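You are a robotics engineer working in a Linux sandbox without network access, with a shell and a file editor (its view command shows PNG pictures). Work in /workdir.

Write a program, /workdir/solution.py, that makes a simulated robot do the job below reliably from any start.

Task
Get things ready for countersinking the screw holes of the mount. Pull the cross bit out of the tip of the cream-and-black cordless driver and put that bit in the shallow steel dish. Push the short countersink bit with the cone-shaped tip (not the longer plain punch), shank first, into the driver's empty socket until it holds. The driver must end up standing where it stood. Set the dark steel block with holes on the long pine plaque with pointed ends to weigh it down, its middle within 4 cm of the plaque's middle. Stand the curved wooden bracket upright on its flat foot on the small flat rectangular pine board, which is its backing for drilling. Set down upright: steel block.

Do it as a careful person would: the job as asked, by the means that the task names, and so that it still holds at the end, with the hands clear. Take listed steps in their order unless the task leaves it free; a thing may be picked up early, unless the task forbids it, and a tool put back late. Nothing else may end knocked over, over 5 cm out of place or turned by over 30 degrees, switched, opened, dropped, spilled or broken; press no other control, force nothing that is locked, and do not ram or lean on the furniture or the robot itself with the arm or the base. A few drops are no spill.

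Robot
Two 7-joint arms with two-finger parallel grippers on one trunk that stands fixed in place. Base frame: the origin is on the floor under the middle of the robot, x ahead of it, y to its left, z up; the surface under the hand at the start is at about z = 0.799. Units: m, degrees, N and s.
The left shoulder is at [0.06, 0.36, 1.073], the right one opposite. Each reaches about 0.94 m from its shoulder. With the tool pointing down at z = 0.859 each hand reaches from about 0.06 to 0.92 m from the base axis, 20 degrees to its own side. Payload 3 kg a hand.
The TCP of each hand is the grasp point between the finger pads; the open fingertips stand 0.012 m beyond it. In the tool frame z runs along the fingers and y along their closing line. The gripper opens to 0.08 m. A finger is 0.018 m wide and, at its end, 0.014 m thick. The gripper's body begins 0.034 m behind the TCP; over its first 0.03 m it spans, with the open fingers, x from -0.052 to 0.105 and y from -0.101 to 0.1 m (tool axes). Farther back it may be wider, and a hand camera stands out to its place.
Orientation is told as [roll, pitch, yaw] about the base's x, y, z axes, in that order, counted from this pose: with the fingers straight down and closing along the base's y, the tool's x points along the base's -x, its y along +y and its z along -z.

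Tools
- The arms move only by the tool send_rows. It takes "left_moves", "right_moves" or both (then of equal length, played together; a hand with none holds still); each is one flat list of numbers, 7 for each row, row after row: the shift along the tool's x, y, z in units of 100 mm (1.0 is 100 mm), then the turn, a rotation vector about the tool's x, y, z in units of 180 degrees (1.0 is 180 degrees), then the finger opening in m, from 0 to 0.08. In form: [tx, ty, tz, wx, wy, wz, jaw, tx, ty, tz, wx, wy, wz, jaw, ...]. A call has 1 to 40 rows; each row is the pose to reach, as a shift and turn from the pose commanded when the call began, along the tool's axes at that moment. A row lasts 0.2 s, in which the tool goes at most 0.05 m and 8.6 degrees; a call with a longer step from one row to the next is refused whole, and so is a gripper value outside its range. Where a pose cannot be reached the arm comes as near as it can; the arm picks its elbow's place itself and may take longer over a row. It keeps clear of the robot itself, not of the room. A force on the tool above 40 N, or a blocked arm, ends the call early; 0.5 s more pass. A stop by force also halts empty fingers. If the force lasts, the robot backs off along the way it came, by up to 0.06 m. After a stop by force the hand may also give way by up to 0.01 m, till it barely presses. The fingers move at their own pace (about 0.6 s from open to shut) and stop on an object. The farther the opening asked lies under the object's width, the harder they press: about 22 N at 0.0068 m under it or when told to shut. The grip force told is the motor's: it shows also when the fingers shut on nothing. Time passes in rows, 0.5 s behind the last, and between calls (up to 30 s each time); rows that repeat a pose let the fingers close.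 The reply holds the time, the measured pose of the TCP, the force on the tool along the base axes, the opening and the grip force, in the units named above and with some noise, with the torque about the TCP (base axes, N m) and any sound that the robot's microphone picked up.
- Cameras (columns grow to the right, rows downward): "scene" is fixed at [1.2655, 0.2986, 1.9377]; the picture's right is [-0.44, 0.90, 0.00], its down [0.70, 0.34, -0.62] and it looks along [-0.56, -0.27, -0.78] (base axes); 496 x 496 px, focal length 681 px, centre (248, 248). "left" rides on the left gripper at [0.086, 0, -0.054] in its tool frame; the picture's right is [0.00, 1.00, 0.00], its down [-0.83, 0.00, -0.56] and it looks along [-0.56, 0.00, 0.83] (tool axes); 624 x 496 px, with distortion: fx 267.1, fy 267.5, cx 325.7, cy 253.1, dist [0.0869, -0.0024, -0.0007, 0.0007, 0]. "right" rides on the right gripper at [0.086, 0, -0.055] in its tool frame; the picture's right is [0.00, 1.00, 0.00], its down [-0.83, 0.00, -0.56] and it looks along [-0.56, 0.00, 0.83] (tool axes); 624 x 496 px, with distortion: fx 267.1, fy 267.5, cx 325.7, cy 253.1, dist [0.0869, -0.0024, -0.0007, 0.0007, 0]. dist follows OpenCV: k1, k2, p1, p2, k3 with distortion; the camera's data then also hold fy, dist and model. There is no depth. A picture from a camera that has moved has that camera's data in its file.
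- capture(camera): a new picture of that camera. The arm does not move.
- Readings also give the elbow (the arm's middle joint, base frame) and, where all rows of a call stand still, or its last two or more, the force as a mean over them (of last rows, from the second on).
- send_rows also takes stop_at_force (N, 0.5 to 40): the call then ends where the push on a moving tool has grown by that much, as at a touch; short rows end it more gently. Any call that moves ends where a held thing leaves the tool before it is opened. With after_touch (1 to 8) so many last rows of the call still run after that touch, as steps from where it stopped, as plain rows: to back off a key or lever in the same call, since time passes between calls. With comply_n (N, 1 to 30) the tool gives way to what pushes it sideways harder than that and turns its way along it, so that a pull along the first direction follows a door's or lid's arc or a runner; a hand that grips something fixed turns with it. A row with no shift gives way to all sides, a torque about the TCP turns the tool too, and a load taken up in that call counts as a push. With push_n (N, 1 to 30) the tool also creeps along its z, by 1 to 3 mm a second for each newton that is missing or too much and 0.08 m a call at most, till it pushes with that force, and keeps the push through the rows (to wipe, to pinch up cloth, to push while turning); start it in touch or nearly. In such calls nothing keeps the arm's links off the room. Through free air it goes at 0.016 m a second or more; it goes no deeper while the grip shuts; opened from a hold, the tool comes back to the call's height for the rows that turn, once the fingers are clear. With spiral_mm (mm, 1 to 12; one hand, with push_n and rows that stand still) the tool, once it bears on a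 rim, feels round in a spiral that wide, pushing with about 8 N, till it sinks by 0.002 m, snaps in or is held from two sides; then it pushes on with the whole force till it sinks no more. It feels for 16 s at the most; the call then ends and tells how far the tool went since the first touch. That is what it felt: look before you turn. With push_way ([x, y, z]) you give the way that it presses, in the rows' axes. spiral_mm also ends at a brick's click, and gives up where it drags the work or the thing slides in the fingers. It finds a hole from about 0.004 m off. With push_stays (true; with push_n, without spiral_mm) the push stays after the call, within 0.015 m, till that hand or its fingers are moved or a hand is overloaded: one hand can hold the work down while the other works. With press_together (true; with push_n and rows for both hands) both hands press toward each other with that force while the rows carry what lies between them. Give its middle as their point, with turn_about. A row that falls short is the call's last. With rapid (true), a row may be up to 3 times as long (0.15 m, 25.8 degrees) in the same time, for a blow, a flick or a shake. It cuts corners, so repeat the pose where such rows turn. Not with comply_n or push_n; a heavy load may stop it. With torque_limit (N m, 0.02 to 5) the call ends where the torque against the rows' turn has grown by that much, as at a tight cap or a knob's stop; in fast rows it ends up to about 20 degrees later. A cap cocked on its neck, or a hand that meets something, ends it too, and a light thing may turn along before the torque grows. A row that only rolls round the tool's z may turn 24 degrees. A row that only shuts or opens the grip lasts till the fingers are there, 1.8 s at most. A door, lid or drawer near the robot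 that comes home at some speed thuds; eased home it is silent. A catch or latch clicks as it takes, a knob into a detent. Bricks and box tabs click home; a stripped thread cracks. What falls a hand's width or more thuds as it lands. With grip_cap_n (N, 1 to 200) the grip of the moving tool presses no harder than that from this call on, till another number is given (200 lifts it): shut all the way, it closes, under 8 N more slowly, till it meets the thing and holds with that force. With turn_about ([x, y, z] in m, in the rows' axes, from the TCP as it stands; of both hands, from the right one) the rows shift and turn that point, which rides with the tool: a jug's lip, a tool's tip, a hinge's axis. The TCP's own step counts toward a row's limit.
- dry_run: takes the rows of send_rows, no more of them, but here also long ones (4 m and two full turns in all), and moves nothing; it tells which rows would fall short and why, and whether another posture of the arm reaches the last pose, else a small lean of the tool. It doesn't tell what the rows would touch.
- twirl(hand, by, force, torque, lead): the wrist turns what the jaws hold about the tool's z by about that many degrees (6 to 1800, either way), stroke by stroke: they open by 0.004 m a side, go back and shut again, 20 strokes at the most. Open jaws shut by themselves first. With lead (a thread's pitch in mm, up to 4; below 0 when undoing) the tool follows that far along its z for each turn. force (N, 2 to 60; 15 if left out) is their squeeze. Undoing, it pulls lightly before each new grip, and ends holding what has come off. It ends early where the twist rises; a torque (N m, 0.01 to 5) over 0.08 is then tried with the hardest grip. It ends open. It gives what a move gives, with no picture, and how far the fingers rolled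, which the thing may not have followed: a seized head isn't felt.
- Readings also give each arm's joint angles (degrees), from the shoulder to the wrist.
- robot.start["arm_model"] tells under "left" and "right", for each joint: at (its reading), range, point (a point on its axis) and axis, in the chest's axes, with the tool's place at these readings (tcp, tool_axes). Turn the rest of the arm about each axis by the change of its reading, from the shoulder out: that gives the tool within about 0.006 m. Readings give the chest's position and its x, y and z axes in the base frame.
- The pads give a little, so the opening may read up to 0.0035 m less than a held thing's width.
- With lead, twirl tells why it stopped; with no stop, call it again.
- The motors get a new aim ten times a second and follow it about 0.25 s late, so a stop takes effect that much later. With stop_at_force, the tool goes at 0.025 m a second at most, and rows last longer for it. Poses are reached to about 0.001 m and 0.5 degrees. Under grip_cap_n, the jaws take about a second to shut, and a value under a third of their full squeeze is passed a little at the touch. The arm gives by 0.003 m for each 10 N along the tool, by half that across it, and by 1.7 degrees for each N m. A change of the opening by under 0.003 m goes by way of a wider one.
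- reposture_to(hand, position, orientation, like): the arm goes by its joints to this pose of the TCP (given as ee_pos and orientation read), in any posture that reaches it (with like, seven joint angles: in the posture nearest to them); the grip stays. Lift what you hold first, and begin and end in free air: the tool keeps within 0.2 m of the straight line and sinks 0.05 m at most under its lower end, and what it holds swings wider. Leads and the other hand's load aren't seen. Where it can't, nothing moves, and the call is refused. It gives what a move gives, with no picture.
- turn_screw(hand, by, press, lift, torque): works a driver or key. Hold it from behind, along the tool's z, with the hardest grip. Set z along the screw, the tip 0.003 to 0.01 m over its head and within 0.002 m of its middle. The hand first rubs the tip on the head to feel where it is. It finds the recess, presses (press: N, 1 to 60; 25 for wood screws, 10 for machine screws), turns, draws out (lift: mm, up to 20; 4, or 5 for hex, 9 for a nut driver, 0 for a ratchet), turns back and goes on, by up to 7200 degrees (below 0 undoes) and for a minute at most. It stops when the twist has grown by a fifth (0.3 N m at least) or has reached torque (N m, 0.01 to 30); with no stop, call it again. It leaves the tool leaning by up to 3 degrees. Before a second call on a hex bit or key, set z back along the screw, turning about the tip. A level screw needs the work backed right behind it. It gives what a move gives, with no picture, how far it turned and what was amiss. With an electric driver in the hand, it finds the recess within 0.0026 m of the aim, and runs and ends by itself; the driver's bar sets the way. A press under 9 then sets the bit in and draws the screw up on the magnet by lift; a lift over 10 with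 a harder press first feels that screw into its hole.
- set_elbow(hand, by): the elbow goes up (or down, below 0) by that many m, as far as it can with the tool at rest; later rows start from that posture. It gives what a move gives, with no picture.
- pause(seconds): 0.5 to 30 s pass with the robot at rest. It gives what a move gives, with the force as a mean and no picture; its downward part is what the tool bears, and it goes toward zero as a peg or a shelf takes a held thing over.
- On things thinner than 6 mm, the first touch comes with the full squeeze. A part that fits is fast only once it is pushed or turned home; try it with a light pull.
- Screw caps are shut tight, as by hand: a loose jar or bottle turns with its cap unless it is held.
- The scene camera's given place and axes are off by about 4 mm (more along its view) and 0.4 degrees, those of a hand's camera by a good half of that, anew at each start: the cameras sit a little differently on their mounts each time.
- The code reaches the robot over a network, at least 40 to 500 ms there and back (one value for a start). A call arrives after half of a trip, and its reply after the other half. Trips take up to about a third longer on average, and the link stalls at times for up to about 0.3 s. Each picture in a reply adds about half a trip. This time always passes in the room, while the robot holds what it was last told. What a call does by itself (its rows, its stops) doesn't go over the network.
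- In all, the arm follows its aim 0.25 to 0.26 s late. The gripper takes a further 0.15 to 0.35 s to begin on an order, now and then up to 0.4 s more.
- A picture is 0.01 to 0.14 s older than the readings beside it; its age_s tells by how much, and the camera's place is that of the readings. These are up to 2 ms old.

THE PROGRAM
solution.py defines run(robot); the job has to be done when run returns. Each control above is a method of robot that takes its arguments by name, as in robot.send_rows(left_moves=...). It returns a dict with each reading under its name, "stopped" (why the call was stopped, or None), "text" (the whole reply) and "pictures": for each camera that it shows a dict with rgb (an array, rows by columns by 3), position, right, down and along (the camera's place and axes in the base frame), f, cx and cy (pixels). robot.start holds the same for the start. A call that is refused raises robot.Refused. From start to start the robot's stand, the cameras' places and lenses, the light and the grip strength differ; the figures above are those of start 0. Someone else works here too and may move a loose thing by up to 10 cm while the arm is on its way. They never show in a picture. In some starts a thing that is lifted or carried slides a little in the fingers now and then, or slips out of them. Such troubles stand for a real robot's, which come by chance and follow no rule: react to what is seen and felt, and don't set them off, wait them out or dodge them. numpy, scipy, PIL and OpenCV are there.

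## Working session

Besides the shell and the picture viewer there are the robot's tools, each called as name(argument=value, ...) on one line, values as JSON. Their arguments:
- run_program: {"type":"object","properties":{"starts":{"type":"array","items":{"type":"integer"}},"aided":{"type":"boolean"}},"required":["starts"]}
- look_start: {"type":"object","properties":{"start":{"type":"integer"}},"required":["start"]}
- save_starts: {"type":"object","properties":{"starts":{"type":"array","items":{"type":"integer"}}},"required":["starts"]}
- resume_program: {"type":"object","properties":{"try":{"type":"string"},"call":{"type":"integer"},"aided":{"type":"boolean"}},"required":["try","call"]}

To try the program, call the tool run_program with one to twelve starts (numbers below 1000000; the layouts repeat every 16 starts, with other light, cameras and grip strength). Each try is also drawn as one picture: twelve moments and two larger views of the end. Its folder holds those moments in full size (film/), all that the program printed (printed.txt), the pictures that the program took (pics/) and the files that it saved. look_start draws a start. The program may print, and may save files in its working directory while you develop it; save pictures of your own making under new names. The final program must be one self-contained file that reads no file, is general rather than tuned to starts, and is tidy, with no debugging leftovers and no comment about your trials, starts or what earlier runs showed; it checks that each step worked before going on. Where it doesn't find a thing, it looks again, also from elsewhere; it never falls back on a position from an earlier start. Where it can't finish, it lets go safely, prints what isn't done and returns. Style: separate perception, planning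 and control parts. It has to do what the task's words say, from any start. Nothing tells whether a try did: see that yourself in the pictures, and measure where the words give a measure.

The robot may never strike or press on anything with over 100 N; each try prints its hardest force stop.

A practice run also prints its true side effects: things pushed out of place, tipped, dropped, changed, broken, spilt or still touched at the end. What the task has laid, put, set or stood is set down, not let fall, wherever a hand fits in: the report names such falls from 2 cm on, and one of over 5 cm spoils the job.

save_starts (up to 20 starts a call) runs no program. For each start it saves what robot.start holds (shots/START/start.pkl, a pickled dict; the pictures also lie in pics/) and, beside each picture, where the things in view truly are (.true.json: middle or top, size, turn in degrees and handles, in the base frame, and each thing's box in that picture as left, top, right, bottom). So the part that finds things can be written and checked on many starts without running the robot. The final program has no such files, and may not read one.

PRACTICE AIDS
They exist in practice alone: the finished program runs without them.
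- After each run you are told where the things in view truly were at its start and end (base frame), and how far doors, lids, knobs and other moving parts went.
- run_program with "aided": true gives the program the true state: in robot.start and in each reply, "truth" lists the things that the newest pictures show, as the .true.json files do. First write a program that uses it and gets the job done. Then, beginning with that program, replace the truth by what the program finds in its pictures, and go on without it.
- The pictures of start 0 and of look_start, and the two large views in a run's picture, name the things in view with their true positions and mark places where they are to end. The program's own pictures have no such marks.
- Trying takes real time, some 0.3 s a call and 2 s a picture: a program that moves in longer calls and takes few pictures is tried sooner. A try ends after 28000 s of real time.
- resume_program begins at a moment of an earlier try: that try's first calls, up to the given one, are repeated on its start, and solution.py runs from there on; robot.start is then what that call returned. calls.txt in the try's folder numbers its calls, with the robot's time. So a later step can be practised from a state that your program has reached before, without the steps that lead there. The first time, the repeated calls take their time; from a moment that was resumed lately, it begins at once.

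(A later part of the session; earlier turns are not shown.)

```bash
cd /workdir && sed -n 1,330p runs/017_start0/log.txt | cut -c1-250 | grep -v ' pause ' | head -230
```

```text
[0 0] > survey 
      1 repo l [0.45, 0.3401, 1.1799] [-0.1, -0.1, 0.0] F[0.1, 0.8, 0.2] o=0.0798 q[2, -31, 1, 133, 1, 78, 2]   
      2 send l [0.4501, 0.34, 1.1799] [0.0, 0.0, 0.0] F[-0.9, 0.5, 0.3] o=0.0798 q[2, -31, 1, 133, 1, 78, 2]   
      5 repo r [0.5458, -0.2885, 1.1945] [-0.7, 2.0, 0.9] F[0.7, 0.0, 0.0] o=0.0799 q[6, -12, 3, 113, 0, 81, 7]   
      6 repo r [0.45, -0.3405, 1.1801] [0.0, -0.1, 0.0] F[0.2, 0.4, -0.4] o=0.0799 q[2, -31, 1, 133, 1, 78, 2]   
      7 send r [0.4499, -0.339, 1.1801] [0.0, 0.0, 0.0] F[0.5, -0.6, 0.0] o=0.0799 q[2, -31, 1, 133, 1, 78, 2]   
[9 9.1]   sightings  pine plaque [V000_left, V000_right, V004_left, V009_right] None 0.13 -> [<pine plaque [0.5856 0.0494 0.802 ] 93 s=0.83 err [-2.4  0.4] tyaw -90.0 tz 0.811 tilt 0>, <pine plaque [0.5856 0.0494 0.802 ] 93 s=0.83 err [-2.4  0.4] tya
[9 9.1]   sightings  pine board [V000_left, V000_right, V004_left, V009_right] None 0.13 -> [<pine board [0.4478 0.1486 0.802 ] 90 s=0.90 err [-2.2 -1.4] tyaw -90.0 tz 0.812 tilt 1>, <pine board [0.4654 0.1689 0.802 ] 2 s=0.23 err [15.4 18.9] tyaw -9
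[9 9.1]   sightings  cordless driver [V000_left, V000_right, V004_left, V009_right] None 0.13 -> [<cordless driver [ 0.6973 -0.1697  0.802 ] 0 s=0.60 err [-2.7  0.3] tyaw -90.0 tz 0.894 tilt 0>, <cordless driver [ 0.6973 -0.1697  0.802 ] 0 s=0.60 err
[9 9.1]   sightings  steel dish [V000_left, V000_right, V004_left, V009_right] None 0.13 -> [<steel dish [ 0.6669 -0.33    0.799 ] 0 s=0.63 err [-3.1  0. ] tyaw -90.0 tz 0.807 tilt 0>, <steel dish [ 0.6519 -0.3266  0.799 ] 0 s=0.44 err [-18.1   3.4] 
[9 9.1]   sightings  steel block [V000_left, V000_right, V004_left, V009_right] None 0.13 -> [<steel block [0.6475 0.2178 0.802 ] 126 s=0.50 err [-4.5 -0.2] tyaw -55.0 tz 0.827 tilt 0>, <steel block [0.3275 0.3888 0.802 ] 178 s=0.35 err [-324.5  170.
[9 9.1]   sightings  wooden bracket [V000_left, V000_right, V004_left, V009_right] None 0.13 -> [<wooden bracket [0.727 0.217 0.802] 10 s=0.50 err [-6.  0.] tyaw 11.0 tz 0.838 tilt 0>, <wooden bracket [ 0.3745 -0.1905  0.802 ] 91 s=0.47 err [-358.5 -
[9 9.1] > locate  steel dish right
      10 send r [0.6682, -0.3715, 1.1804] [0.0, 0.1, 0.0] F[-0.9, 0.7, -0.2] o=0.0799 q[0, 8, -1, 92, 0, 80, -1]   
      11 send r [0.6664, -0.3682, 0.9053] [0.0, -0.1, 0.0] F[-0.1, -0.6, 0.3] o=0.0799 q[0, 22, -1, 115, 0, 43, -1]   
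      14 send r [0.6662, -0.2896, 0.905] [-0.2, 0.2, 45.0] F[-0.4, 0.5, -0.2] o=0.0799 q[-1, 23, 8, 114, -5, 44, -35]   
[16 38.3]   sightings  steel dish [V013_right, V016_right] [ 0.6669 -0.33    0.799 ] 0.13 -> [<steel dish [ 0.6678 -0.3325  0.799 ] 0 s=0.41 err [-2.2 -2.5] tyaw -90.0 tz 0.807 tilt 0>, <steel dish [ 0.6678 -0.3325  0.799 ] 0 s=0.41 err [-2.2 -2.5] t
[16 38.3] > pull_cross_bit  <steel dish [ 0.6678 -0.3325  0.799 ] 0 s=0.41 err [-2.2 -2.5] tyaw -90.0 tz 0.807 tilt 0>
      17 send r [0.667, -0.2908, 0.9834] [-0.2, 0.2, 44.9] F[0.2, 0.1, -0.2] o=0.0799 q[-2, 16, 9, 111, -3, 53, -36]   
      18 send r [0.6669, -0.2932, 1.1508] [-0.2, 0.1, 44.9] F[1.0, 0.6, -0.6] o=0.0799 q[-2, 9, 9, 96, -2, 76, -38]   
      19 repo r [0.4497, -0.3397, 1.1798] [-0.2, -0.1, -0.1] F[-0.1, 0.1, -0.8] o=0.0799 q[1, -31, 1, 133, 0, 78, 3]   
      20 send r [0.45, -0.3406, 1.1806] [0.2, 0.2, 0.0] F[-0.1, -0.1, 0.5] o=0.0799 q[1, -30, 1, 132, 1, 78, 2]   
[20 44.6] > hold_driver  left 0.103 [-70, -80, -60, -90]
      21 repo l [0.5161, 0.2139, 1.1703] [-23.6, 2.8, 17.1] F[0.2, -0.2, -0.2] o=0.0798 q[-16, -22, 23, 128, 34, 69, 12]   
      22 repo l [0.5828, 0.0873, 1.1601] [-46.6, 22.2, 32.4] F[-0.4, -0.4, 0.3] o=0.0798 q[-30, -9, 46, 123, 66, 55, 23]   
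      23 repo l [0.6494, -0.038, 1.1501] [153.0, 89.8, -96.9] F[0.2, 0.3, -0.6] o=0.0798 q[-37, 37, 77, 109, 105, 27, 32]   
      24 send l [0.6495, -0.0376, 1.1499] [9.4, 89.7, 119.4] F[-0.1, 0.5, 0.3] o=0.0798 q[-37, 37, 77, 109, 105, 27, 33]   
      25 send l [0.6492, -0.0386, 1.1002] [-153.4, 89.7, -43.4] F[-0.6, -0.4, -0.4] o=0.0798 q[-34, 41, 73, 110, 108, 29, 25]   
[27 53.3]   sightings  cordless driver [V027_left] [ 0.6973 -0.1697  0.802 ] 0.13 -> [<cordless driver [ 0.7015 -0.1707  0.802 ] 0 s=0.71 err [ 1.5 -0.7] tyaw -90.0 tz 0.894 tilt 0>, <cordless driver [ 0.7015 -0.1707  0.802 ] 0 s=0.71 err [ 1.5 -0.7]
      28 send l [0.6635, -0.0653, 1.1014] [-141.5, 89.9, -31.5] F[-0.6, -0.3, 0.0] o=0.0798 q[-28, 44, 70, 104, 107, 27, 26]   
      29 send l [0.6635, -0.0682, 0.934] [-105.2, 89.9, 4.7] F[-0.8, 0.0, -1.0] o=0.0798 q[-21, 60, 59, 101, 107, 33, 10]   
[31 58.3]   confirm  <cordless driver [ 0.7015 -0.1707  0.802 ] 0 s=0.71 err [ 1.5 -0.7] tyaw -90.0 tz 0.894 tilt 0> [V031_left] -> <cordless driver [ 0.701  -0.1722  0.802 ] 0 s=0.67 err [ 1.  -2.2] tyaw -90.0 tz 0.894 tilt 0> (0.1s)
      32 send l [0.6853, -0.1257, 0.9059] [-15.2, 89.8, 94.7] F[0.4, -0.4, -0.4] o=0.0798 q[-9, 67, 55, 88, 105, 31, 11]   
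[34 61.6]   confirm  <cordless driver [ 0.701  -0.1722  0.802 ] 0 s=0.67 err [ 1.  -2.2] tyaw -90.0 tz 0.894 tilt 0> [V031_left, V034_left] -> <cordless driver [ 0.7008 -0.1712  0.802 ] 0 s=0.59 err [ 0.8 -1.2] tyaw -90.0 tz 0.894 tilt 0> (0.1s)
      35 send l [0.7, -0.1722, 0.9038] [136.2, 89.6, -114.0] F[0.4, 0.4, -0.1] o=0.0798 q[-1, 71, 54, 76, 103, 29, 16] {'stop_at_force': 4}  
      36 send l [0.7001, -0.1711, 0.9049] [-139.7, 89.7, -29.3] F[0.5, -1.3, 0.2] o=0.0798 q[-1, 71, 54, 77, 104, 29, 14]   
      38 send l [0.7011, -0.1719, 0.9049] [-31.9, 89.7, 78.0] F[0.2, -0.6, 0.7] o=0.0798 q[-1, 71, 54, 76, 103, 29, 16]   
      40 send l [0.7013, -0.1717, 0.9051] [63.2, 89.6, 173.1] F[-0.2, -0.3, -0.1] o=0.0798 q[-1, 71, 54, 76, 103, 29, 16]   
      42 send l [0.7004, -0.1712, 0.9046] [-147.7, 89.7, -37.8] F[0.8, 0.8, -0.8] o=0.0798 q[-1, 71, 54, 77, 103, 29, 15]   
      44 send l [0.7005, -0.1716, 0.9048] [-131.7, 89.6, -21.8] F[1.5, -0.2, -0.2] o=0.0398 q[-1, 71, 54, 77, 103, 29, 15]   
      45 send r [0.4501, -0.3402, 1.1804] [0.2, 0.2, 0.0] F[-0.4, 0.2, 0.0] o=0.0302 q[1, -30, 1, 132, 1, 78, 2]   
      46 repo r [0.5223, -0.3043, 1.1703] [22.9, 8.5, -32.2] F[-0.6, -0.1, -1.5] o=0.0302 q[-26, -22, 21, 128, 34, 73, 17]   
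      47 repo r [0.5933, -0.2683, 1.1604] [41.4, 38.8, -52.1] F[-0.8, 0.0, 0.2] o=0.0302 q[-51, -13, 42, 125, 68, 73, 31]   
      48 repo r [0.6658, -0.2322, 1.1498] [20.6, 89.8, -99.5] F[0.1, -0.1, -1.0] o=0.0302 q[-74, 8, 75, 126, 104, 62, 46]   
      49 send r [0.6656, -0.2322, 1.1502] [-105.4, 89.7, 134.6] F[-0.4, -0.3, 0.5] o=0.0302 q[-75, 8, 75, 126, 104, 62, 46]   
      50 send r [0.6669, -0.2312, 1.0273] [107.7, 89.7, -12.3] F[0.2, -0.7, 0.4] o=0.0302 q[-60, 30, 61, 126, 99, 54, 29]   
[52 85.6]   socket_rim [V052_right] [ 0.7008 -0.1712  1.0142] -> [[ 0.7007 -0.1673  1.0124], 0.4193] (0.1s)
      53 send r [0.6972, -0.1737, 1.0287] [-153.0, 89.7, 86.9] F[0.0, 0.0, -0.8] o=0.0302 q[-50, 35, 60, 119, 103, 47, 27] {'stop_at_force': 4}  
      54 send r [0.6971, -0.1725, 1.0291] [-2.2, 89.6, -122.2] F[0.0, 0.6, 0.1] o=0.0302 q[-49, 35, 60, 119, 103, 46, 27]   
      56 send r [0.6973, -0.1731, 1.0273] [-127.2, 89.8, 113.1] F[0.5, -0.2, 0.4] o=0.0302 q[-49, 35, 60, 119, 102, 47, 27]   
      58 send r [0.6974, -0.1734, 1.0285] [58.3, 89.7, -61.9] F[-0.2, 0.1, -0.4] o=0.0302 q[-49, 35, 60, 119, 103, 46, 26]   
      60 send r [0.6983, -0.1724, 1.0284] [-124.1, 89.8, 115.8] F[-1.3, 0.6, 0.0] o=0.0302 q[-49, 35, 60, 119, 103, 46, 27]   
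      62 send r [0.6984, -0.1726, 1.0284] [-128.8, 89.8, 111.5] F[-0.1, 0.0, -0.4] o=0.0057 q[-49, 35, 60, 119, 102, 47, 27]   
      63 send r [0.6981, -0.1736, 1.0631] [-124.6, 89.8, 115.7] F[0.5, 0.4, 0.2] o=0.0057 q[-52, 31, 63, 119, 102, 46, 31]   ['heard: pop']
      64 send r [0.6681, -0.2263, 1.0628] [-135.0, 89.8, 105.3] F[0.4, 0.4, -1.1] o=0.0057 q[-62, 25, 65, 126, 100, 54, 33]   
      65 send l [0.7005, -0.1713, 0.9049] [-127.9, 89.6, -18.0] F[0.2, 0.1, 0.7] o=0.0799 q[-1, 71, 54, 77, 103, 29, 15]   
      66 send l [0.6727, -0.0974, 0.9041] [-121.7, 89.6, -11.7] F[1.2, 0.0, 0.5] o=0.0799 q[-14, 65, 56, 94, 106, 34, 9]   
      67 send l [0.6731, -0.0961, 1.1508] [-131.9, 89.8, -21.9] F[-0.1, -0.2, 0.5] o=0.0799 q[-22, 42, 70, 97, 104, 23, 33]   
      68 repo l [0.5986, 0.05, 1.1607] [-50.6, 24.0, 30.1] F[-0.3, -0.1, 0.1] o=0.0799 q[-24, -2, 45, 119, 67, 50, 23]   
      69 repo l [0.5244, 0.1942, 1.1702] [-24.9, 2.9, 14.9] F[0.3, 0.3, -0.4] o=0.0799 q[-11, -19, 20, 126, 33, 67, 12]   
      70 repo l [0.4502, 0.3398, 1.1797] [-0.1, 0.1, 0.1] F[0.2, 0.4, 0.1] o=0.0799 q[2, -30, 1, 133, 1, 78, 2]   
      71 send l [0.4502, 0.3396, 1.18] [0.0, 0.1, 0.1] F[0.4, -0.1, -0.2] o=0.0799 q[1, -30, 1, 133, 1, 78, 2]   
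      72 send r [0.6676, -0.225, 1.1507] [-124.8, 89.7, 115.1] F[-0.3, -1.1, -0.3] o=0.0057 q[-74, 9, 75, 126, 105, 61, 46]   
      73 repo r [0.6645, -0.2608, 1.1508] [53.2, 48.0, -44.8] F[-0.4, -0.6, 0.3] o=0.0057 q[-51, 6, 48, 115, 70, 67, 31]   
      74 repo r [0.6635, -0.2968, 1.1506] [32.5, 13.0, -28.1] F[1.2, 0.0, -0.3] o=0.0057 q[-26, 6, 23, 104, 35, 70, 17]   
      75 repo r [0.6603, -0.3325, 1.15] [-0.2, -0.2, -0.1] F[-0.5, -0.6, 0.7] o=0.0057 q[1, 7, 2, 98, 0, 75, 3]   
      76 send r [0.6614, -0.3323, 1.1504] [0.3, 0.0, -0.1] F[-0.8, -0.5, -0.6] o=0.0057 q[1, 7, 2, 98, 0, 75, 3]   
      77 send r [0.6568, -0.3332, 0.9338] [-0.1, 0.0, -0.1] F[-0.5, -0.2, 0.2] o=0.0057 q[1, 18, 1, 116, -1, 46, 3]   
[79 125.9]   sightings  steel dish [V079_right] [ 0.6678 -0.3325  0.799 ] 0.13 -> [<steel dish [ 0.6666 -0.3319  0.799 ] 0 s=0.47 err [-3.4 -1.9] tyaw -90.0 tz 0.807 tilt 0>, <steel dish [ 0.6666 -0.3319  0.799 ] 0 s=0.47 err [-3.4 -1.9] tyaw -90.0 t
[79 125.9] > put_down  right [ 0.6596 -0.3319  0.814 ] R
      80 send r [0.6601, -0.3317, 0.934] [-0.1, 0.0, 0.4] F[0.3, -0.4, -0.7] o=0.0057 q[1, 18, 1, 115, -1, 46, 3]   
      81 send r [0.6629, -0.3307, 0.8332] [0.1, 0.1, -0.1] F[-0.4, -0.5, -0.1] o=0.0057 q[2, 30, 1, 115, -1, 35, 4]   
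      82 send r [0.6625, -0.3315, 0.8154] [0.1, 0.2, -0.2] F[-0.2, -1.1, 0.1] o=0.0057 q[2, 32, 1, 115, -1, 33, 4] {'stop_at_force': 2.5} stopped in row 12 (right hand): the force on the tool changed by as much as was asked; the commanded pose now li
      83 send r [0.6625, -0.3315, 0.8155] [0.1, 0.2, -0.2] F[-0.5, -1.2, -0.6] o=0.0214 q[2, 32, 1, 115, -1, 33, 4]   
      84 send r [0.6611, -0.3321, 0.8654] [0.1, 0.2, -0.2] F[-0.2, -0.5, 0.8] o=0.0214 q[1, 26, 1, 116, -1, 39, 3]   
[84 134.6] > locate  steel dish right
      85 send r [0.6621, -0.3313, 0.9043] [0.1, 0.2, -0.2] F[-0.2, -0.5, 0.4] o=0.0214 q[1, 22, 1, 115, -1, 43, 3]   
      86 send r [0.6674, -0.3718, 0.9062] [0.1, 0.2, -0.1] F[0.5, 0.9, -0.7] o=0.0214 q[-2, 22, 0, 114, 0, 44, -1]   
      89 send r [0.6653, -0.2923, 0.9059] [-0.2, -0.1, 45.5] F[-0.7, 0.0, -0.6] o=0.0214 q[-2, 23, 9, 114, -5, 44, -36]   
[91 141.7]   sightings  steel dish [V088_right, V091_right] [ 0.6666 -0.3319  0.799 ] 0.13 -> [<steel dish [ 0.6678 -0.3334  0.799 ] 0 s=0.41 err [-2.2 -2.4] tyaw -90.0 tz 0.807 tilt 0>, <steel dish [ 0.6678 -0.3334  0.799 ] 0 s=0.41 err [-2.2 -2.4] 
[91 141.7] > locate  cross bit right
      92 send r [0.6674, -0.3706, 0.9056] [0.0, 0.2, 0.0] F[-0.1, -0.1, -0.3] o=0.0214 q[-1, 22, 0, 114, 0, 44, -1]   
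      93 send r [0.6654, -0.3726, 0.8985] [0.2, -0.3, 0.1] F[-0.7, 1.2, -0.1] o=0.0214 q[-2, 22, 0, 115, 0, 42, -1]   
      96 send r [0.6665, -0.291, 0.8979] [-0.2, 0.2, 45.3] F[-0.4, -0.4, 0.5] o=0.0214 q[-2, 24, 9, 114, -6, 43, -35]   
[98 149.9]   sightings  cross bit [V095_right, V098_right] [ 0.6666 -0.3319  0.802 ] 0.13 -> [<cross bit [ 0.6716 -0.3314  0.802 ] -180 s=0.25 err [ 1.6 -0.4] tyaw 90.0 tz 0.807 tilt 90>, <cross bit [ 0.5523 -0.2534  0.802 ] -180 s=0.23 err [-117.7  
[98 149.9] > clear_hands 
      99 send r [0.6663, -0.2908, 0.898] [-0.1, 0.1, 45.1] F[-0.2, -0.8, 0.4] o=0.0418 q[-2, 24, 9, 114, -6, 43, -35]   
      100 send r [0.6677, -0.2897, 0.9789] [-0.1, 0.2, 45.1] F[0.7, 0.3, -0.1] o=0.0418 q[-3, 17, 10, 111, -4, 53, -36]   
      101 send r [0.6662, -0.2908, 1.1497] [-0.1, 0.1, 45.1] F[0.1, 0.1, -0.1] o=0.0418 q[-3, 9, 10, 96, -2, 76, -37]   
      102 send r [0.6653, -0.2908, 1.1494] [-0.1, 0.1, 45.1] F[-0.2, -0.6, 0.0] o=0.0797 q[-3, 9, 10, 96, -2, 76, -37]   
      103 repo r [0.45, -0.3405, 1.1798] [-0.2, 0.1, 0.0] F[0.2, 0.7, -0.2] o=0.0797 q[1, -31, 2, 133, 1, 78, 2]   
      104 send r [0.45, -0.3404, 1.1797] [-0.1, 0.0, 0.0] F[-0.2, 0.1, -0.2] o=0.0797 q[1, -31, 2, 133, 1, 78, 2]   
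[104 159.6] > survey 
[108 162.2]   sightings  pine plaque [V106_left, V108_right] [0.5856 0.0494 0.802 ] 0.13 -> [<pine plaque [0.5856 0.0494 0.802 ] 93 s=0.83 err [-2.4  0.4] tyaw -90.0 tz 0.811 tilt 0>, <pine plaque [0.5856 0.0494 0.802 ] 93 s=0.83 err [-2.4  0.4] tyaw
[108 162.2]   sightings  pine board [V106_left, V108_right] [0.4478 0.1486 0.802 ] 0.13 -> [<pine board [0.4479 0.1488 0.802 ] 90 s=0.83 err [-2.1 -1.2] tyaw -90.0 tz 0.812 tilt 1>, <pine board [0.4479 0.1488 0.802 ] 90 s=0.83 err [-2.1 -1.2] tyaw -9
[108 162.2]   sightings  cordless driver [V106_left, V108_right] [ 0.7008 -0.1712  0.802 ] 0.13 -> [] (0.1s)
[108 162.2]   sightings  steel dish [V106_left, V108_right] [ 0.6678 -0.3334  0.799 ] 0.13 -> [<steel dish [ 0.6653 -0.3309  0.799 ] 0 s=0.67 err [-4.7  0.1] tyaw -90.0 tz 0.807 tilt 0>, <steel dish [ 0.6653 -0.3309  0.799 ] 0 s=0.67 err [-4.7  0.1] 
[108 162.2]   sightings  steel block [V106_left, V108_right] [0.6475 0.2178 0.802 ] 0.13 -> [<steel block [0.6347 0.2228 0.821 ] 127 s=0.54 err [-17.3   4.8] tyaw -55.0 tz 0.827 tilt 0>, <steel block [0.6478 0.2175 0.802 ] 126 s=0.50 err [-4.2 -0.5] 
[108 162.2]   sightings  wooden bracket [V106_left, V108_right] [0.727 0.217 0.802] 0.13 -> [<wooden bracket [0.7298 0.217  0.802 ] 11 s=0.49 err [-3.2  0. ] tyaw 11.0 tz 0.838 tilt 0>, <wooden bracket [0.7298 0.2173 0.802 ] 11 s=0.49 err [-3.2  0.3]
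[108 162.2] > locate  countersink bit left
      109 send l [0.4499, 0.1434, 1.1821] [0.0, 0.1, 0.1] F[0.4, 1.2, 0.0] o=0.0799 q[9, -22, 17, 124, 7, 77, 24]   
      110 send l [0.45, 0.1385, 1.1199] [0.0, 0.2, 0.1] F[1.0, -0.3, 0.0] o=0.0799 q[9, -20, 18, 132, 7, 68, 24]   
[112 169.6]   sightings  countersink bit [V112_left] -> [<countersink bit [0.7219 0.0553 0.802 ] 110 s=0.64 err [-0.1 -2.7] tyaw 101.0 tz 0.805 tilt 90>, <countersink bit [0.7206 0.0577 0.802 ] -70 s=0.56 err [-1.4 -0.3] tyaw 101.0 tz 0.805 tilt 90>,
      113 send l [0.7209, 0.0941, 1.1191] [-0.1, -0.2, 0.0] F[0.2, -0.2, -0.3] o=0.0799 q[11, 31, 16, 68, -9, 81, 26]   
      114 send l [0.7237, 0.0955, 0.8961] [0.0, -0.1, 0.0] F[0.5, 0.9, 0.8] o=0.0799 q[11, 41, 14, 86, -11, 55, 28]   
      117 send l [0.7237, 0.0937, 0.8991] [-0.1, -0.1, 0.0] F[-0.4, 0.0, 0.7] o=0.0799 q[11, 41, 14, 85, -11, 55, 28]   
      118 send l [0.7227, 0.0172, 0.902] [-0.1, -0.1, 0.0] F[0.5, 1.1, -0.3] o=0.0799 q[18, 47, 14, 74, -12, 60, 33]   
      119 send l [0.7207, 0.0142, 0.8995] [0.4, 0.1, 0.0] F[-0.4, -0.4, -0.4] o=0.0799 q[18, 47, 14, 74, -12, 60, 33]   
[121 182.6]   sightings  countersink bit [V116_left, V121_left] [0.7219 0.0553 0.802 ] 0.13 -> [<countersink bit [0.7214 0.0574 0.802 ] 106 s=0.62 err [-0.6 -0.6] tyaw 101.0 tz 0.805 tilt 90>, <countersink bit [0.7214 0.0574 0.802 ] 106 s=0.62 err [-
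< truncated lines 110-119 >
...n row 6 (left hand): the force on the tool changed by as much as was asked; the commanded pose now lie
      132 send l [0.7201, 0.0626, 0.8145] [0.4, -0.1, -73.4] F[0.1, -0.3, -0.4] o=0.0066 q[6, 53, 24, 82, -25, 51, -36]   
      133 send l [0.7201, 0.0635, 0.8339] [0.4, -0.1, -73.3] F[-0.4, 0.2, -0.3] o=0.0066 q[5, 51, 24, 82, -24, 52, -36]   
[133 200.9] > hold_driver  right 0.148 [70, 80, 60, 90]
      134 repo r [0.5178, -0.3268, 1.1705] [19.3, 10.8, -32.7] F[0.0, 0.9, 0.9] o=0.0797 q[-24, -20, 17, 125, 28, 77, 19]   
      135 repo r [0.585, -0.3148, 1.1596] [34.1, 41.8, -54.8] F[0.4, 0.1, -1.0] o=0.0797 q[-48, -9, 34, 121, 58, 79, 36]   
      136 repo r [0.6533, -0.3026, 1.1498] [-136.9, 89.8, 113.1] F[-0.3, -0.2, -0.5] o=0.0797 q[-68, 12, 57, 122, 88, 77, 52]   
      137 send r [0.6526, -0.3032, 1.1501] [61.1, 89.7, -49.0] F[0.9, -0.6, -0.4] o=0.0797 q[-68, 12, 57, 122, 88, 77, 51]   
      138 send r [0.6524, -0.3023, 1.0999] [-42.8, 90.0, -152.7] F[-0.1, 0.1, 0.2] o=0.0797 q[-65, 18, 55, 123, 85, 73, 46]   
[140 209.0]   sightings  cordless driver [V140_right] [ 0.7008 -0.1712  0.802 ] 0.13 -> [<cordless driver [ 0.7    -0.1675  0.802 ] 0 s=0.59 err [0.  2.5] tyaw -90.0 tz 0.894 tilt 0>, <cordless driver [ 0.7    -0.1675  0.802 ] 0 s=0.59 err [0.  2.5] 
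[140 209.0]   button_azimuth [V140_right] <cordless driver [ 0.7    -0.1675  0.802 ] 0 s=0.59 err [0.  2.5] tyaw -90.0 tz 0.894 tilt 0> -> -100 (0.0s)
      141 send r [0.6627, -0.2717, 1.0982] [-67.4, 89.8, -177.4] F[-0.3, -0.8, 0.0] o=0.0797 q[-61, 20, 56, 122, 87, 70, 46]   
      142 send r [0.6636, -0.2709, 0.9814] [137.6, 89.5, 27.6] F[0.3, 0.0, -1.5] o=0.0797 q[-55, 36, 49, 120, 82, 64, 34]   
[144 213.1]   confirm  <cordless driver [ 0.7    -0.1675  0.802 ] 0 s=0.59 err [0.  2.5] tyaw -90.0 tz 0.894 tilt 0> [V144_right] -> <cordless driver [ 0.7    -0.1672  0.802 ] 0 s=0.51 err [0.  2.8] tyaw -90.0 tz 0.894 tilt 0> (0.1s)
      145 send r [0.683, -0.2125, 0.9512] [-91.6, 89.9, 158.8] F[-0.4, -0.5, -0.4] o=0.0797 q[-46, 43, 49, 116, 85, 57, 30]   
[147 215.7]   confirm  <cordless driver [ 0.7    -0.1672  0.802 ] 0 s=0.51 err [0.  2.8] tyaw -90.0 tz 0.894 tilt 0> [V144_right, V147_right] -> <cordless driver [ 0.6998 -0.1682  0.802 ] 0 s=0.46 err [-0.2  1.8] tyaw -90.0 tz 0.894 tilt 0> (0.1s)
      148 send r [0.6981, -0.1675, 0.95] [-52.9, 90.0, -163.1] F[0.0, -0.2, -0.4] o=0.0797 q[-41, 46, 50, 113, 88, 53, 29] {'stop_at_force': 4}  
      149 send r [0.7, -0.1679, 0.9491] [-47.4, 90.0, -157.6] F[0.9, 0.6, -0.2] o=0.0797 q[-41, 46, 49, 112, 88, 53, 29]   
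      151 send r [0.7003, -0.168, 0.9504] [-25.5, 89.9, -135.2] F[-0.7, 0.4, -0.6] o=0.0797 q[-41, 46, 49, 112, 87, 53, 30]   
      153 send r [0.6998, -0.1681, 0.9509] [134.6, 89.5, 24.5] F[0.5, 0.9, 0.4] o=0.0797 q[-41, 46, 50, 112, 88, 53, 29]   
      155 send r [0.6999, -0.1684, 0.9496] [-52.5, 89.9, -162.7] F[-0.2, 1.4, -0.4] o=0.0797 q[-41, 46, 49, 112, 88, 53, 29]   
      157 send r [0.6994, -0.1689, 0.95] [116.3, 89.7, 6.5] F[0.7, -0.1, -0.2] o=0.0408 q[-41, 46, 49, 112, 87, 53, 29]   
[159 230.2]   socket_rim [V159_right] [ 0.6998 -0.1682  1.0142] -> [[ 0.6979 -0.1707  1.015 ], 0.4924] (0.1s)
[159 230.2] > insert  [ 0.6979 -0.1707  1.015 ] [-0.0288  0.      0.0088] [-90, -82, -74, -66]
      160 send l [0.721, 0.0636, 1.1513] [0.4, -0.1, -73.3] F[-0.1, -1.0, -0.8] o=0.0066 q[8, 38, 28, 56, -17, 90, -42]   
      161 repo l [0.7125, 0.0048, 1.1503] [-32.8, -9.4, -28.8] F[0.2, 1.2, 0.5] o=0.0066 q[-1, 38, 34, 65, 14, 76, -8]   
      162 repo l [0.7057, -0.0532, 1.1506] [-62.4, 29.5, 2.8] F[0.2, 0.9, -0.6] o=0.0066 q[-7, 40, 42, 75, 44, 63, 27]   
      163 repo l [0.6979, -0.1119, 1.1501] [-42.8, 89.8, 47.2] F[0.7, -0.5, -0.5] o=0.0066 q[-9, 43, 49, 84, 77, 48, 61]   
      164 send l [0.698, -0.1117, 1.15] [107.0, 89.7, -163.0] F[-0.9, 1.1, 0.6] o=0.0066 q[-9, 43, 49, 84, 77, 48, 61]   
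      165 send l [0.6976, -0.1116, 1.1035] [-131.1, 89.8, -41.2] F[-0.3, -0.5, 0.1] o=0.0066 q[-10, 47, 50, 85, 76, 48, 56]   
      166 send l [0.6979, -0.1626, 1.0844] [-100.5, 89.8, -10.6] F[0.4, -0.2, 0.0] o=0.0066 q[-2, 53, 49, 78, 75, 44, 56]   
      167 send l [0.681, -0.1559, 1.0567] [3.7, 89.7, 93.7] F[-0.2, 0.0, 0.2] o=0.0066 q[-4, 52, 50, 83, 78, 43, 51] {'stop_at_force': 4}  
      170 send l [0.7147, -0.1682, 1.0564] [134.0, 89.6, -135.6] F[-0.1, -0.6, -0.8] o=0.0066 q[1, 58, 47, 72, 73, 45, 57] {'stop_at_force': 4}  
      173 send l [0.698, -0.1617, 1.0577] [-120.7, 89.8, -30.8] F[0.2, 0.6, -0.9] o=0.0066 q[-2, 55, 49, 78, 75, 44, 54] {'stop_at_force': 4}  
[175 251.8]   shank_in_hand [V169_right, V172_right, V175_right] [[[ 0.6809 -0.156   1.0565], R], [[ 0.7147 -0.1682  1.0563], R], [[ 0.698  -0.1618  1.0574], R]] [-0.0288  0.      0.0088] -> [[-0.0281  0.0011  0.0096], -3.75, 0.4192] (0.3s)
      176 send l [0.6996, -0.1587, 1.0453] [177.2, 86.3, -92.8] F[0.1, -0.5, -0.6] o=0.0066 q[-3, 58, 50, 78, 77, 46, 50]   
      178 send l [0.6989, -0.1601, 1.0454] [177.3, 86.3, -92.8] F[-0.3, 0.7, -0.2] o=0.0066 q[-3, 58, 50, 78, 77, 46, 50]   
      180 send l [0.6985, -0.1595, 1.0452] [-172.9, 86.1, -83.0] F[-0.4, 0.2, -0.6] o=0.0066 q[-3, 58, 50, 78, 77, 46, 49]   
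      182 send l [0.6985, -0.1594, 1.0451] [177.5, 86.3, -92.5] F[-0.3, 0.5, 0.4] o=0.0066 q[-3, 58, 50, 78, 77, 46, 50]   
      184 send l [0.6996, -0.1589, 1.0376] [177.1, 86.3, -92.9] F[0.3, -0.7, -0.7] o=0.0066 q[-3, 58, 50, 77, 77, 46, 50] {'stop_at_force': 2}  
[184 262.6] > seat  [ 0.6979 -0.1707  1.015 ]
      185 send l [0.6996, -0.1593, 1.0303] [179.7, 86.2, -90.3] F[-1.2, 0.5, 10.6] o=0.0066 q[-2, 59, 50, 77, 77, 47, 49] {'push_n': 12}  
      187 send l [0.6997, -0.1593, 1.0293] [176.5, 86.5, -93.5] F[-1.6, 0.3, 1.7] o=0.0066 q[-2, 59, 49, 77, 77, 46, 49]   
[188 267.7] > regrip  [ 0.6979 -0.1707  1.015 ] R
      189 send l [0.6998, -0.1593, 1.0292] [176.9, 86.5, -93.1] F[-0.3, -0.5, 0.1] o=0.0294 q[-2, 59, 49, 77, 77, 46, 49]   
      190 send l [0.6977, -0.1613, 1.0328] [177.4, 86.5, -92.7] F[0.4, -0.3, -0.4] o=0.0294 q[-2, 59, 50, 78, 77, 46, 49] {'stop_at_force': 4}  
      191 send l [0.6986, -0.1612, 1.0326] [178.0, 86.6, -92.0] F[2.5, 0.6, 1.5] o=0.0068 q[-2, 59, 50, 77, 77, 46, 49]   ['heard: snap']
      192 send l [0.6986, -0.1617, 1.0324] [-178.4, 86.1, -88.4] F[2.8, 2.0, 15.7] o=0.0068 q[-2, 59, 50, 77, 77, 46, 49] {'push_n': 16}  
      194 send l [0.6986, -0.1618, 1.0324] [179.4, 86.2, -90.6] F[2.5, 0.5, 4.6] o=0.0068 q[-2, 59, 50, 77, 77, 46, 49]   
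[195 277.0] > regrip  [ 0.6979 -0.1707  1.015 ] R
      196 send l [0.6988, -0.1616, 1.0324] [178.6, 86.2, -91.5] F[-0.2, 0.4, -0.4] o=0.0295 q[-2, 59, 50, 77, 77, 46, 49]   
      197 send l [0.6968, -0.1619, 1.0308] [179.3, 86.2, -90.7] F[-0.4, -0.5, 1.0] o=0.0295 q[-2, 59, 50, 78, 78, 46, 49] {'stop_at_force': 4}  
      198 send l [0.698, -0.1616, 1.0308] [-179.9, 86.3, -89.8] F[2.8, -0.9, 0.7] o=0.0068 q[-2, 59, 50, 77, 78, 46, 49]   
      199 send l [0.6979, -0.1622, 1.0303] [-175.0, 85.4, -85.0] F[2.5, 0.4, 23.3] o=0.0068 q[-2, 60, 50, 77, 78, 47, 48] {'push_n': 22}  
      201 send l [0.6978, -0.1619, 1.0302] [-178.6, 85.8, -88.4] F[4.0, -0.8, 7.7] o=0.0068 q[-2, 60, 50, 77, 78, 46, 48]   
[202 286.8] > regrip  [ 0.6979 -0.1707  1.015 ] R
      203 send l [0.6982, -0.1619, 1.0303] [-179.3, 85.8, -89.2] F[0.1, 0.5, -0.1] o=0.0296 q[-2, 60, 50, 77, 78, 46, 48]   
      204 send l [0.6967, -0.1626, 1.0287] [177.6, 86.2, -92.2] F[0.3, -0.1, 0.7] o=0.0296 q[-2, 59, 50, 78, 78, 46, 48] {'stop_at_force': 4}  
      205 send l [0.6978, -0.1621, 1.0286] [179.6, 86.3, -90.1] F[3.8, -0.5, 0.1] o=0.0067 q[-2, 59, 50, 77, 78, 46, 48]   
Trouble while trying to push the countersink bit into the socket: the countersink bit does not hold in the socket.
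[205 291.5] > clear_hands 
      206 send l [0.6966, -0.1623, 1.0284] [-178.5, 86.3, -88.1] F[0.2, 0.3, -0.9] o=0.0794 q[-2, 59, 50, 78, 78, 46, 48]   
      207 send l [0.6956, -0.0826, 1.0237] [-180.0, 86.3, -89.7] F[-0.1, 0.4, -0.5] o=0.0794 q[-13, 54, 50, 89, 78, 51, 46]   
      208 send l [0.6959, -0.0824, 1.1505] [179.8, 86.4, -90.0] F[-0.1, 0.1, 0.3] o=0.0794 q[-15, 43, 53, 89, 79, 51, 57]   
      209 repo l [0.5728, 0.1292, 1.1659] [-29.1, 19.0, 24.3] F[0.1, 0.2, -0.8] o=0.0794 q[-14, -4, 28, 113, 39, 70, 29]   
      210 repo l [0.4495, 0.3398, 1.1797] [0.1, -0.1, -0.1] F[0.3, 0.6, 0.7] o=0.0794 q[1, -31, 2, 133, 1, 78, 2]   
      211 send l [0.4503, 0.3409, 1.1806] [0.1, -0.1, -0.1] F[0.1, 0.2, -0.3] o=0.0794 q[1, -31, 2, 133, 1, 78, 2]   
      212 send r [0.6994, -0.169, 0.9495] [-75.0, 90.0, 175.2] F[-0.6, -1.1, 0.0] o=0.0795 q[-41, 46, 49, 112, 87, 53, 30]   
      213 send r [0.6717, -0.2419, 0.9506] [-90.6, 90.0, 159.6] F[0.4, -0.6, 0.0] o=0.0795 q[-49, 41, 47, 118, 83, 60, 31]   
      214 send r [0.6726, -0.243, 1.1495] [-71.9, 90.0, 178.4] F[0.0, 0.4, -0.1] o=0.0795 q[-61, 15, 59, 119, 90, 69, 51]   
      215 repo r [0.5987, -0.2757, 1.1587] [37.4, 40.8, -50.9] F[1.0, -0.5, -0.4] o=0.0795 q[-42, -7, 34, 121, 60, 75, 35]   
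      216 repo r [0.5242, -0.3081, 1.1689] [21.0, 10.0, -30.9] F[-0.6, -0.2, -0.2] o=0.0795 q[-21, -19, 16, 126, 30, 75, 19]   
      217 repo r [0.4504, -0.3405, 1.1799] [-0.1, -0.2, 0.2] F[-0.7, -0.3, -0.2] o=0.0795 q[2, -31, 1, 133, 0, 78, 2]   
      218 send r [0.4501, -0.3397, 1.1798] [0.4, 0.1, -0.4] F[0.8, -0.8, -0.8] o=0.0795 q[1, -31, 1, 133, 1, 78, 2]   
[218 313.2] > survey 
[222 315.8]   sightings  pine plaque [V220_left, V222_right] [0.5856 0.0494 0.802 ] 0.13 -> [<pine plaque [0.5856 0.05   0.802 ] 93 s=0.83 err [-2.4  1. ] tyaw -90.0 tz 0.811 tilt 0>, <pine plaque [0.5856 0.05   0.802 ] 93 s=0.83 err [-2.4  1. ] tyaw
[222 315.8]   sightings  pine board [V220_left, V222_right] [0.4479 0.1488 0.802 ] 0.13 -> [<pine board [0.4476 0.1489 0.802 ] 90 s=0.82 err [-2.4 -1.1] tyaw -90.0 tz 0.812 tilt 1>, <pine board [0.4476 0.1489 0.802 ] 90 s=0.82 err [-2.4 -1.1] tyaw -9
[222 315.8]   sightings  cordless driver [V220_left, V222_right] [ 0.6998 -0.1682  0.802 ] 0.13 -> [] (0.1s)
[222 315.8]   sightings  steel dish [V220_left, V222_right] [ 0.6653 -0.3309  0.799 ] 0.13 -> [<steel dish [ 0.6653 -0.3306  0.799 ] 0 s=0.66 err [-4.7  0.4] tyaw -90.0 tz 0.807 tilt 0>, <steel dish [ 0.6653 -0.3306  0.799 ] 0 s=0.66 err [-4.7  0.4] 
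[222 315.8]   sightings  steel block [V220_left, V222_right] [0.6347 0.2228 0.821 ] 0.13 -> [<steel block [0.6344 0.2234 0.821 ] 127 s=0.49 err [-17.6   5.4] tyaw -55.0 tz 0.827 tilt 0>, <steel block [0.6478 0.2175 0.802 ] 126 s=0.44 err [-4.2 -0.5] 
[222 315.8]   sightings  wooden bracket [V220_left, V222_right] [0.7298 0.217  0.802 ] 0.13 -> [<wooden bracket [0.7288 0.217  0.802 ] 9 s=0.51 err [-4.2  0. ] tyaw 11.0 tz 0.838 tilt 0>, <wooden bracket [0.7288 0.217  0.802 ] 9 s=0.51 err [-4.2  0. 
[222 315.8] > hold_driver  right 0.148 [70, 80, 60, 90]
      223 repo r [0.5181, -0.3265, 1.1696] [19.7, 11.4, -33.0] F[0.5, 0.4, 0.3] o=0.0795 q[-23, -20, 16, 125, 29, 77, 19]   
      224 repo r [0.5856, -0.3133, 1.1597] [34.5, 42.0, -54.0] F[0.7, -1.1, -0.5] o=0.0795 q[-47, -8, 34, 121, 58, 80, 35]   
      225 repo r [0.652, -0.3003, 1.1496] [-40.0, 89.8, -149.8] F[1.0, -0.2, 0.2] o=0.0795 q[-68, 12, 58, 122, 88, 77, 52]   
      226 send r [0.6519, -0.2996, 1.1502] [155.4, 89.8, 45.2] F[0.3, -0.4, -0.4] o=0.0795 q[-68, 11, 58, 122, 88, 77, 51]   
      227 send r [0.6517, -0.2995, 1.1002] [153.1, 89.7, 43.0] F[-0.5, 0.1, 0.2] o=0.0795 q[-65, 18, 56, 123, 86, 73, 46]   
[229 326.3]   sightings  cordless driver [V229_right] [ 0.6998 -0.1682  0.802 ] 0.13 -> [<cordless driver [ 0.6998 -0.168   0.802 ] 0 s=0.58 err [-0.2  2. ] tyaw -90.0 tz 0.894 tilt 0>, <cordless driver [ 0.7078 -0.1457  0.802 ] 0 s=0.35 err [ 7.8 24
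[229 326.3]   button_azimuth [V229_right] <cordless driver [ 0.6998 -0.168   0.802 ] 0 s=0.58 err [-0.2  2. ] tyaw -90.0 tz 0.894 tilt 0> -> -100 (0.0s)
      230 send r [0.6605, -0.2722, 1.0988] [-55.1, 89.7, -164.8] F[0.8, -0.4, 0.0] o=0.0795 q[-62, 20, 56, 122, 87, 70, 46]   
      231 send r [0.6642, -0.27, 0.9812] [85.5, 89.8, -24.4] F[-0.3, -0.3, -0.5] o=0.0795 q[-55, 36, 50, 120, 82, 63, 34]   
[233 330.4]   confirm  <cordless driver [ 0.6998 -0.168   0.802 ] 0 s=0.58 err [-0.2  2. ] tyaw -90.0 tz 0.894 tilt 0> [V233_right] -> <cordless driver [ 0.6995 -0.1677  0.802 ] 0 s=0.54 err [-0.5  2.3] tyaw -90.0 tz 0.894 tilt 0> (0.1s)
      234 send r [0.6817, -0.2151, 0.9484] [106.9, 89.7, -3.2] F[0.7, 0.6, 0.9] o=0.0795 q[-47, 43, 49, 116, 85, 57, 30]   
[236 332.9]   confirm  <cordless driver [ 0.6995 -0.1677  0.802 ] 0 s=0.54 err [-0.5  2.3] tyaw -90.0 tz 0.894 tilt 0> [V233_right, V236_right] -> <cordless driver [ 0.6993 -0.1687  0.802 ] 0 s=0.51 err [-0.7  1.3] tyaw -90.0 tz 0.894 tilt 0> (0.1s)
      237 send r [0.6997, -0.1701, 0.9514] [94.0, 89.8, -16.2] F[-0.7, 0.5, 0.2] o=0.0795 q[-42, 46, 50, 112, 88, 53, 29] {'stop_at_force': 4}  
      238 send r [0.6994, -0.1682, 0.9502] [-88.6, 89.5, 161.2] F[0.0, 0.2, -0.4] o=0.0795 q[-41, 46, 50, 112, 88, 53, 30]   
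      240 send r [0.6995, -0.1683, 0.9503] [88.8, 89.8, -20.9] F[0.1, 0.0, 0.2] o=0.0795 q[-41, 46, 50, 112, 87, 53, 30]   
      242 send r [0.6989, -0.1695, 0.9494] [91.3, 89.8, -18.9] F[-0.2, 0.5, 0.0] o=0.0795 q[-42, 46, 50, 112, 88, 53, 29]   
      244 send r [0.6999, -0.1684, 0.9505] [-86.9, 89.7, 163.0] F[0.3, 0.0, -0.9] o=0.0795 q[-41, 46, 50, 112, 88, 53, 30]   
      246 send r [0.7, -0.1686, 0.9505] [-91.7, 89.7, 158.2] F[0.4, 0.6, 0.8] o=0.0403 q[-41, 46, 50, 112, 88, 53, 30]   
[248 347.3]   socket_rim [V248_right] [ 0.6993 -0.1687  1.0142] -> [[ 0.6987 -0.1699  1.0146], 0.4337] (0.1s)
[250 348.9]   socket_is_filled V250_right [ 0.6987 -0.1699  1.0146] -> True (0.0s)
[250 348.9] > regrip  [ 0.6987 -0.1699  1.0146] R
      251 send l [0.4503, 0.3405, 1.1805] [-0.1, 0.3, -0.1] F[0.5, -1.1, 0.4] o=0.0293 q[1, -30, 1, 132, 1, 78, 2]   
      252 repo l [0.5744, 0.1244, 1.1662] [-27.4, 18.4, 25.2] F[0.3, -0.5, 0.3] o=0.0293 q[-9, -3, 24, 112, 36, 70, 32]   
      253 repo l [0.6984, -0.0905, 1.1503] [-34.2, 89.9, 55.7] F[-0.1, 0.2, -1.0] o=0.0293 q[-13, 42, 52, 87, 75, 49, 61]   
      254 send l [0.699, -0.0917, 1.1499] [-58.0, 89.9, 31.9] F[0.1, -0.2, -0.1] o=0.0293 q[-13, 42, 52, 86, 75, 49, 61]   
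      255 send l [0.6974, -0.0913, 1.0325] [135.8, 89.7, -134.3] F[-0.2, -0.7, 0.1] o=0.0293 q[-11, 52, 49, 88, 76, 49, 50]   
      256 send l [0.6996, -0.1608, 1.0334] [-61.0, 89.7, 29.3] F[-1.0, -0.1, -0.2] o=0.0293 q[-1, 57, 48, 78, 75, 44, 52] {'stop_at_force': 4}  
      257 send l [0.6993, -0.1608, 1.0333] [-69.4, 89.7, 20.8] F[-1.3, 0.3, 0.4] o=0.0063 q[-1, 57, 48, 78, 75, 44, 52]   
[257 362.1] > seat  [ 0.6987 -0.1699  1.0146]
      258 send l [0.6992, -0.1612, 1.0332] [-106.9, 89.6, -16.7] F[-2.1, 1.6, 11.4] o=0.0063 q[-1, 57, 48, 77, 75, 44, 52] {'push_n': 12}  
```

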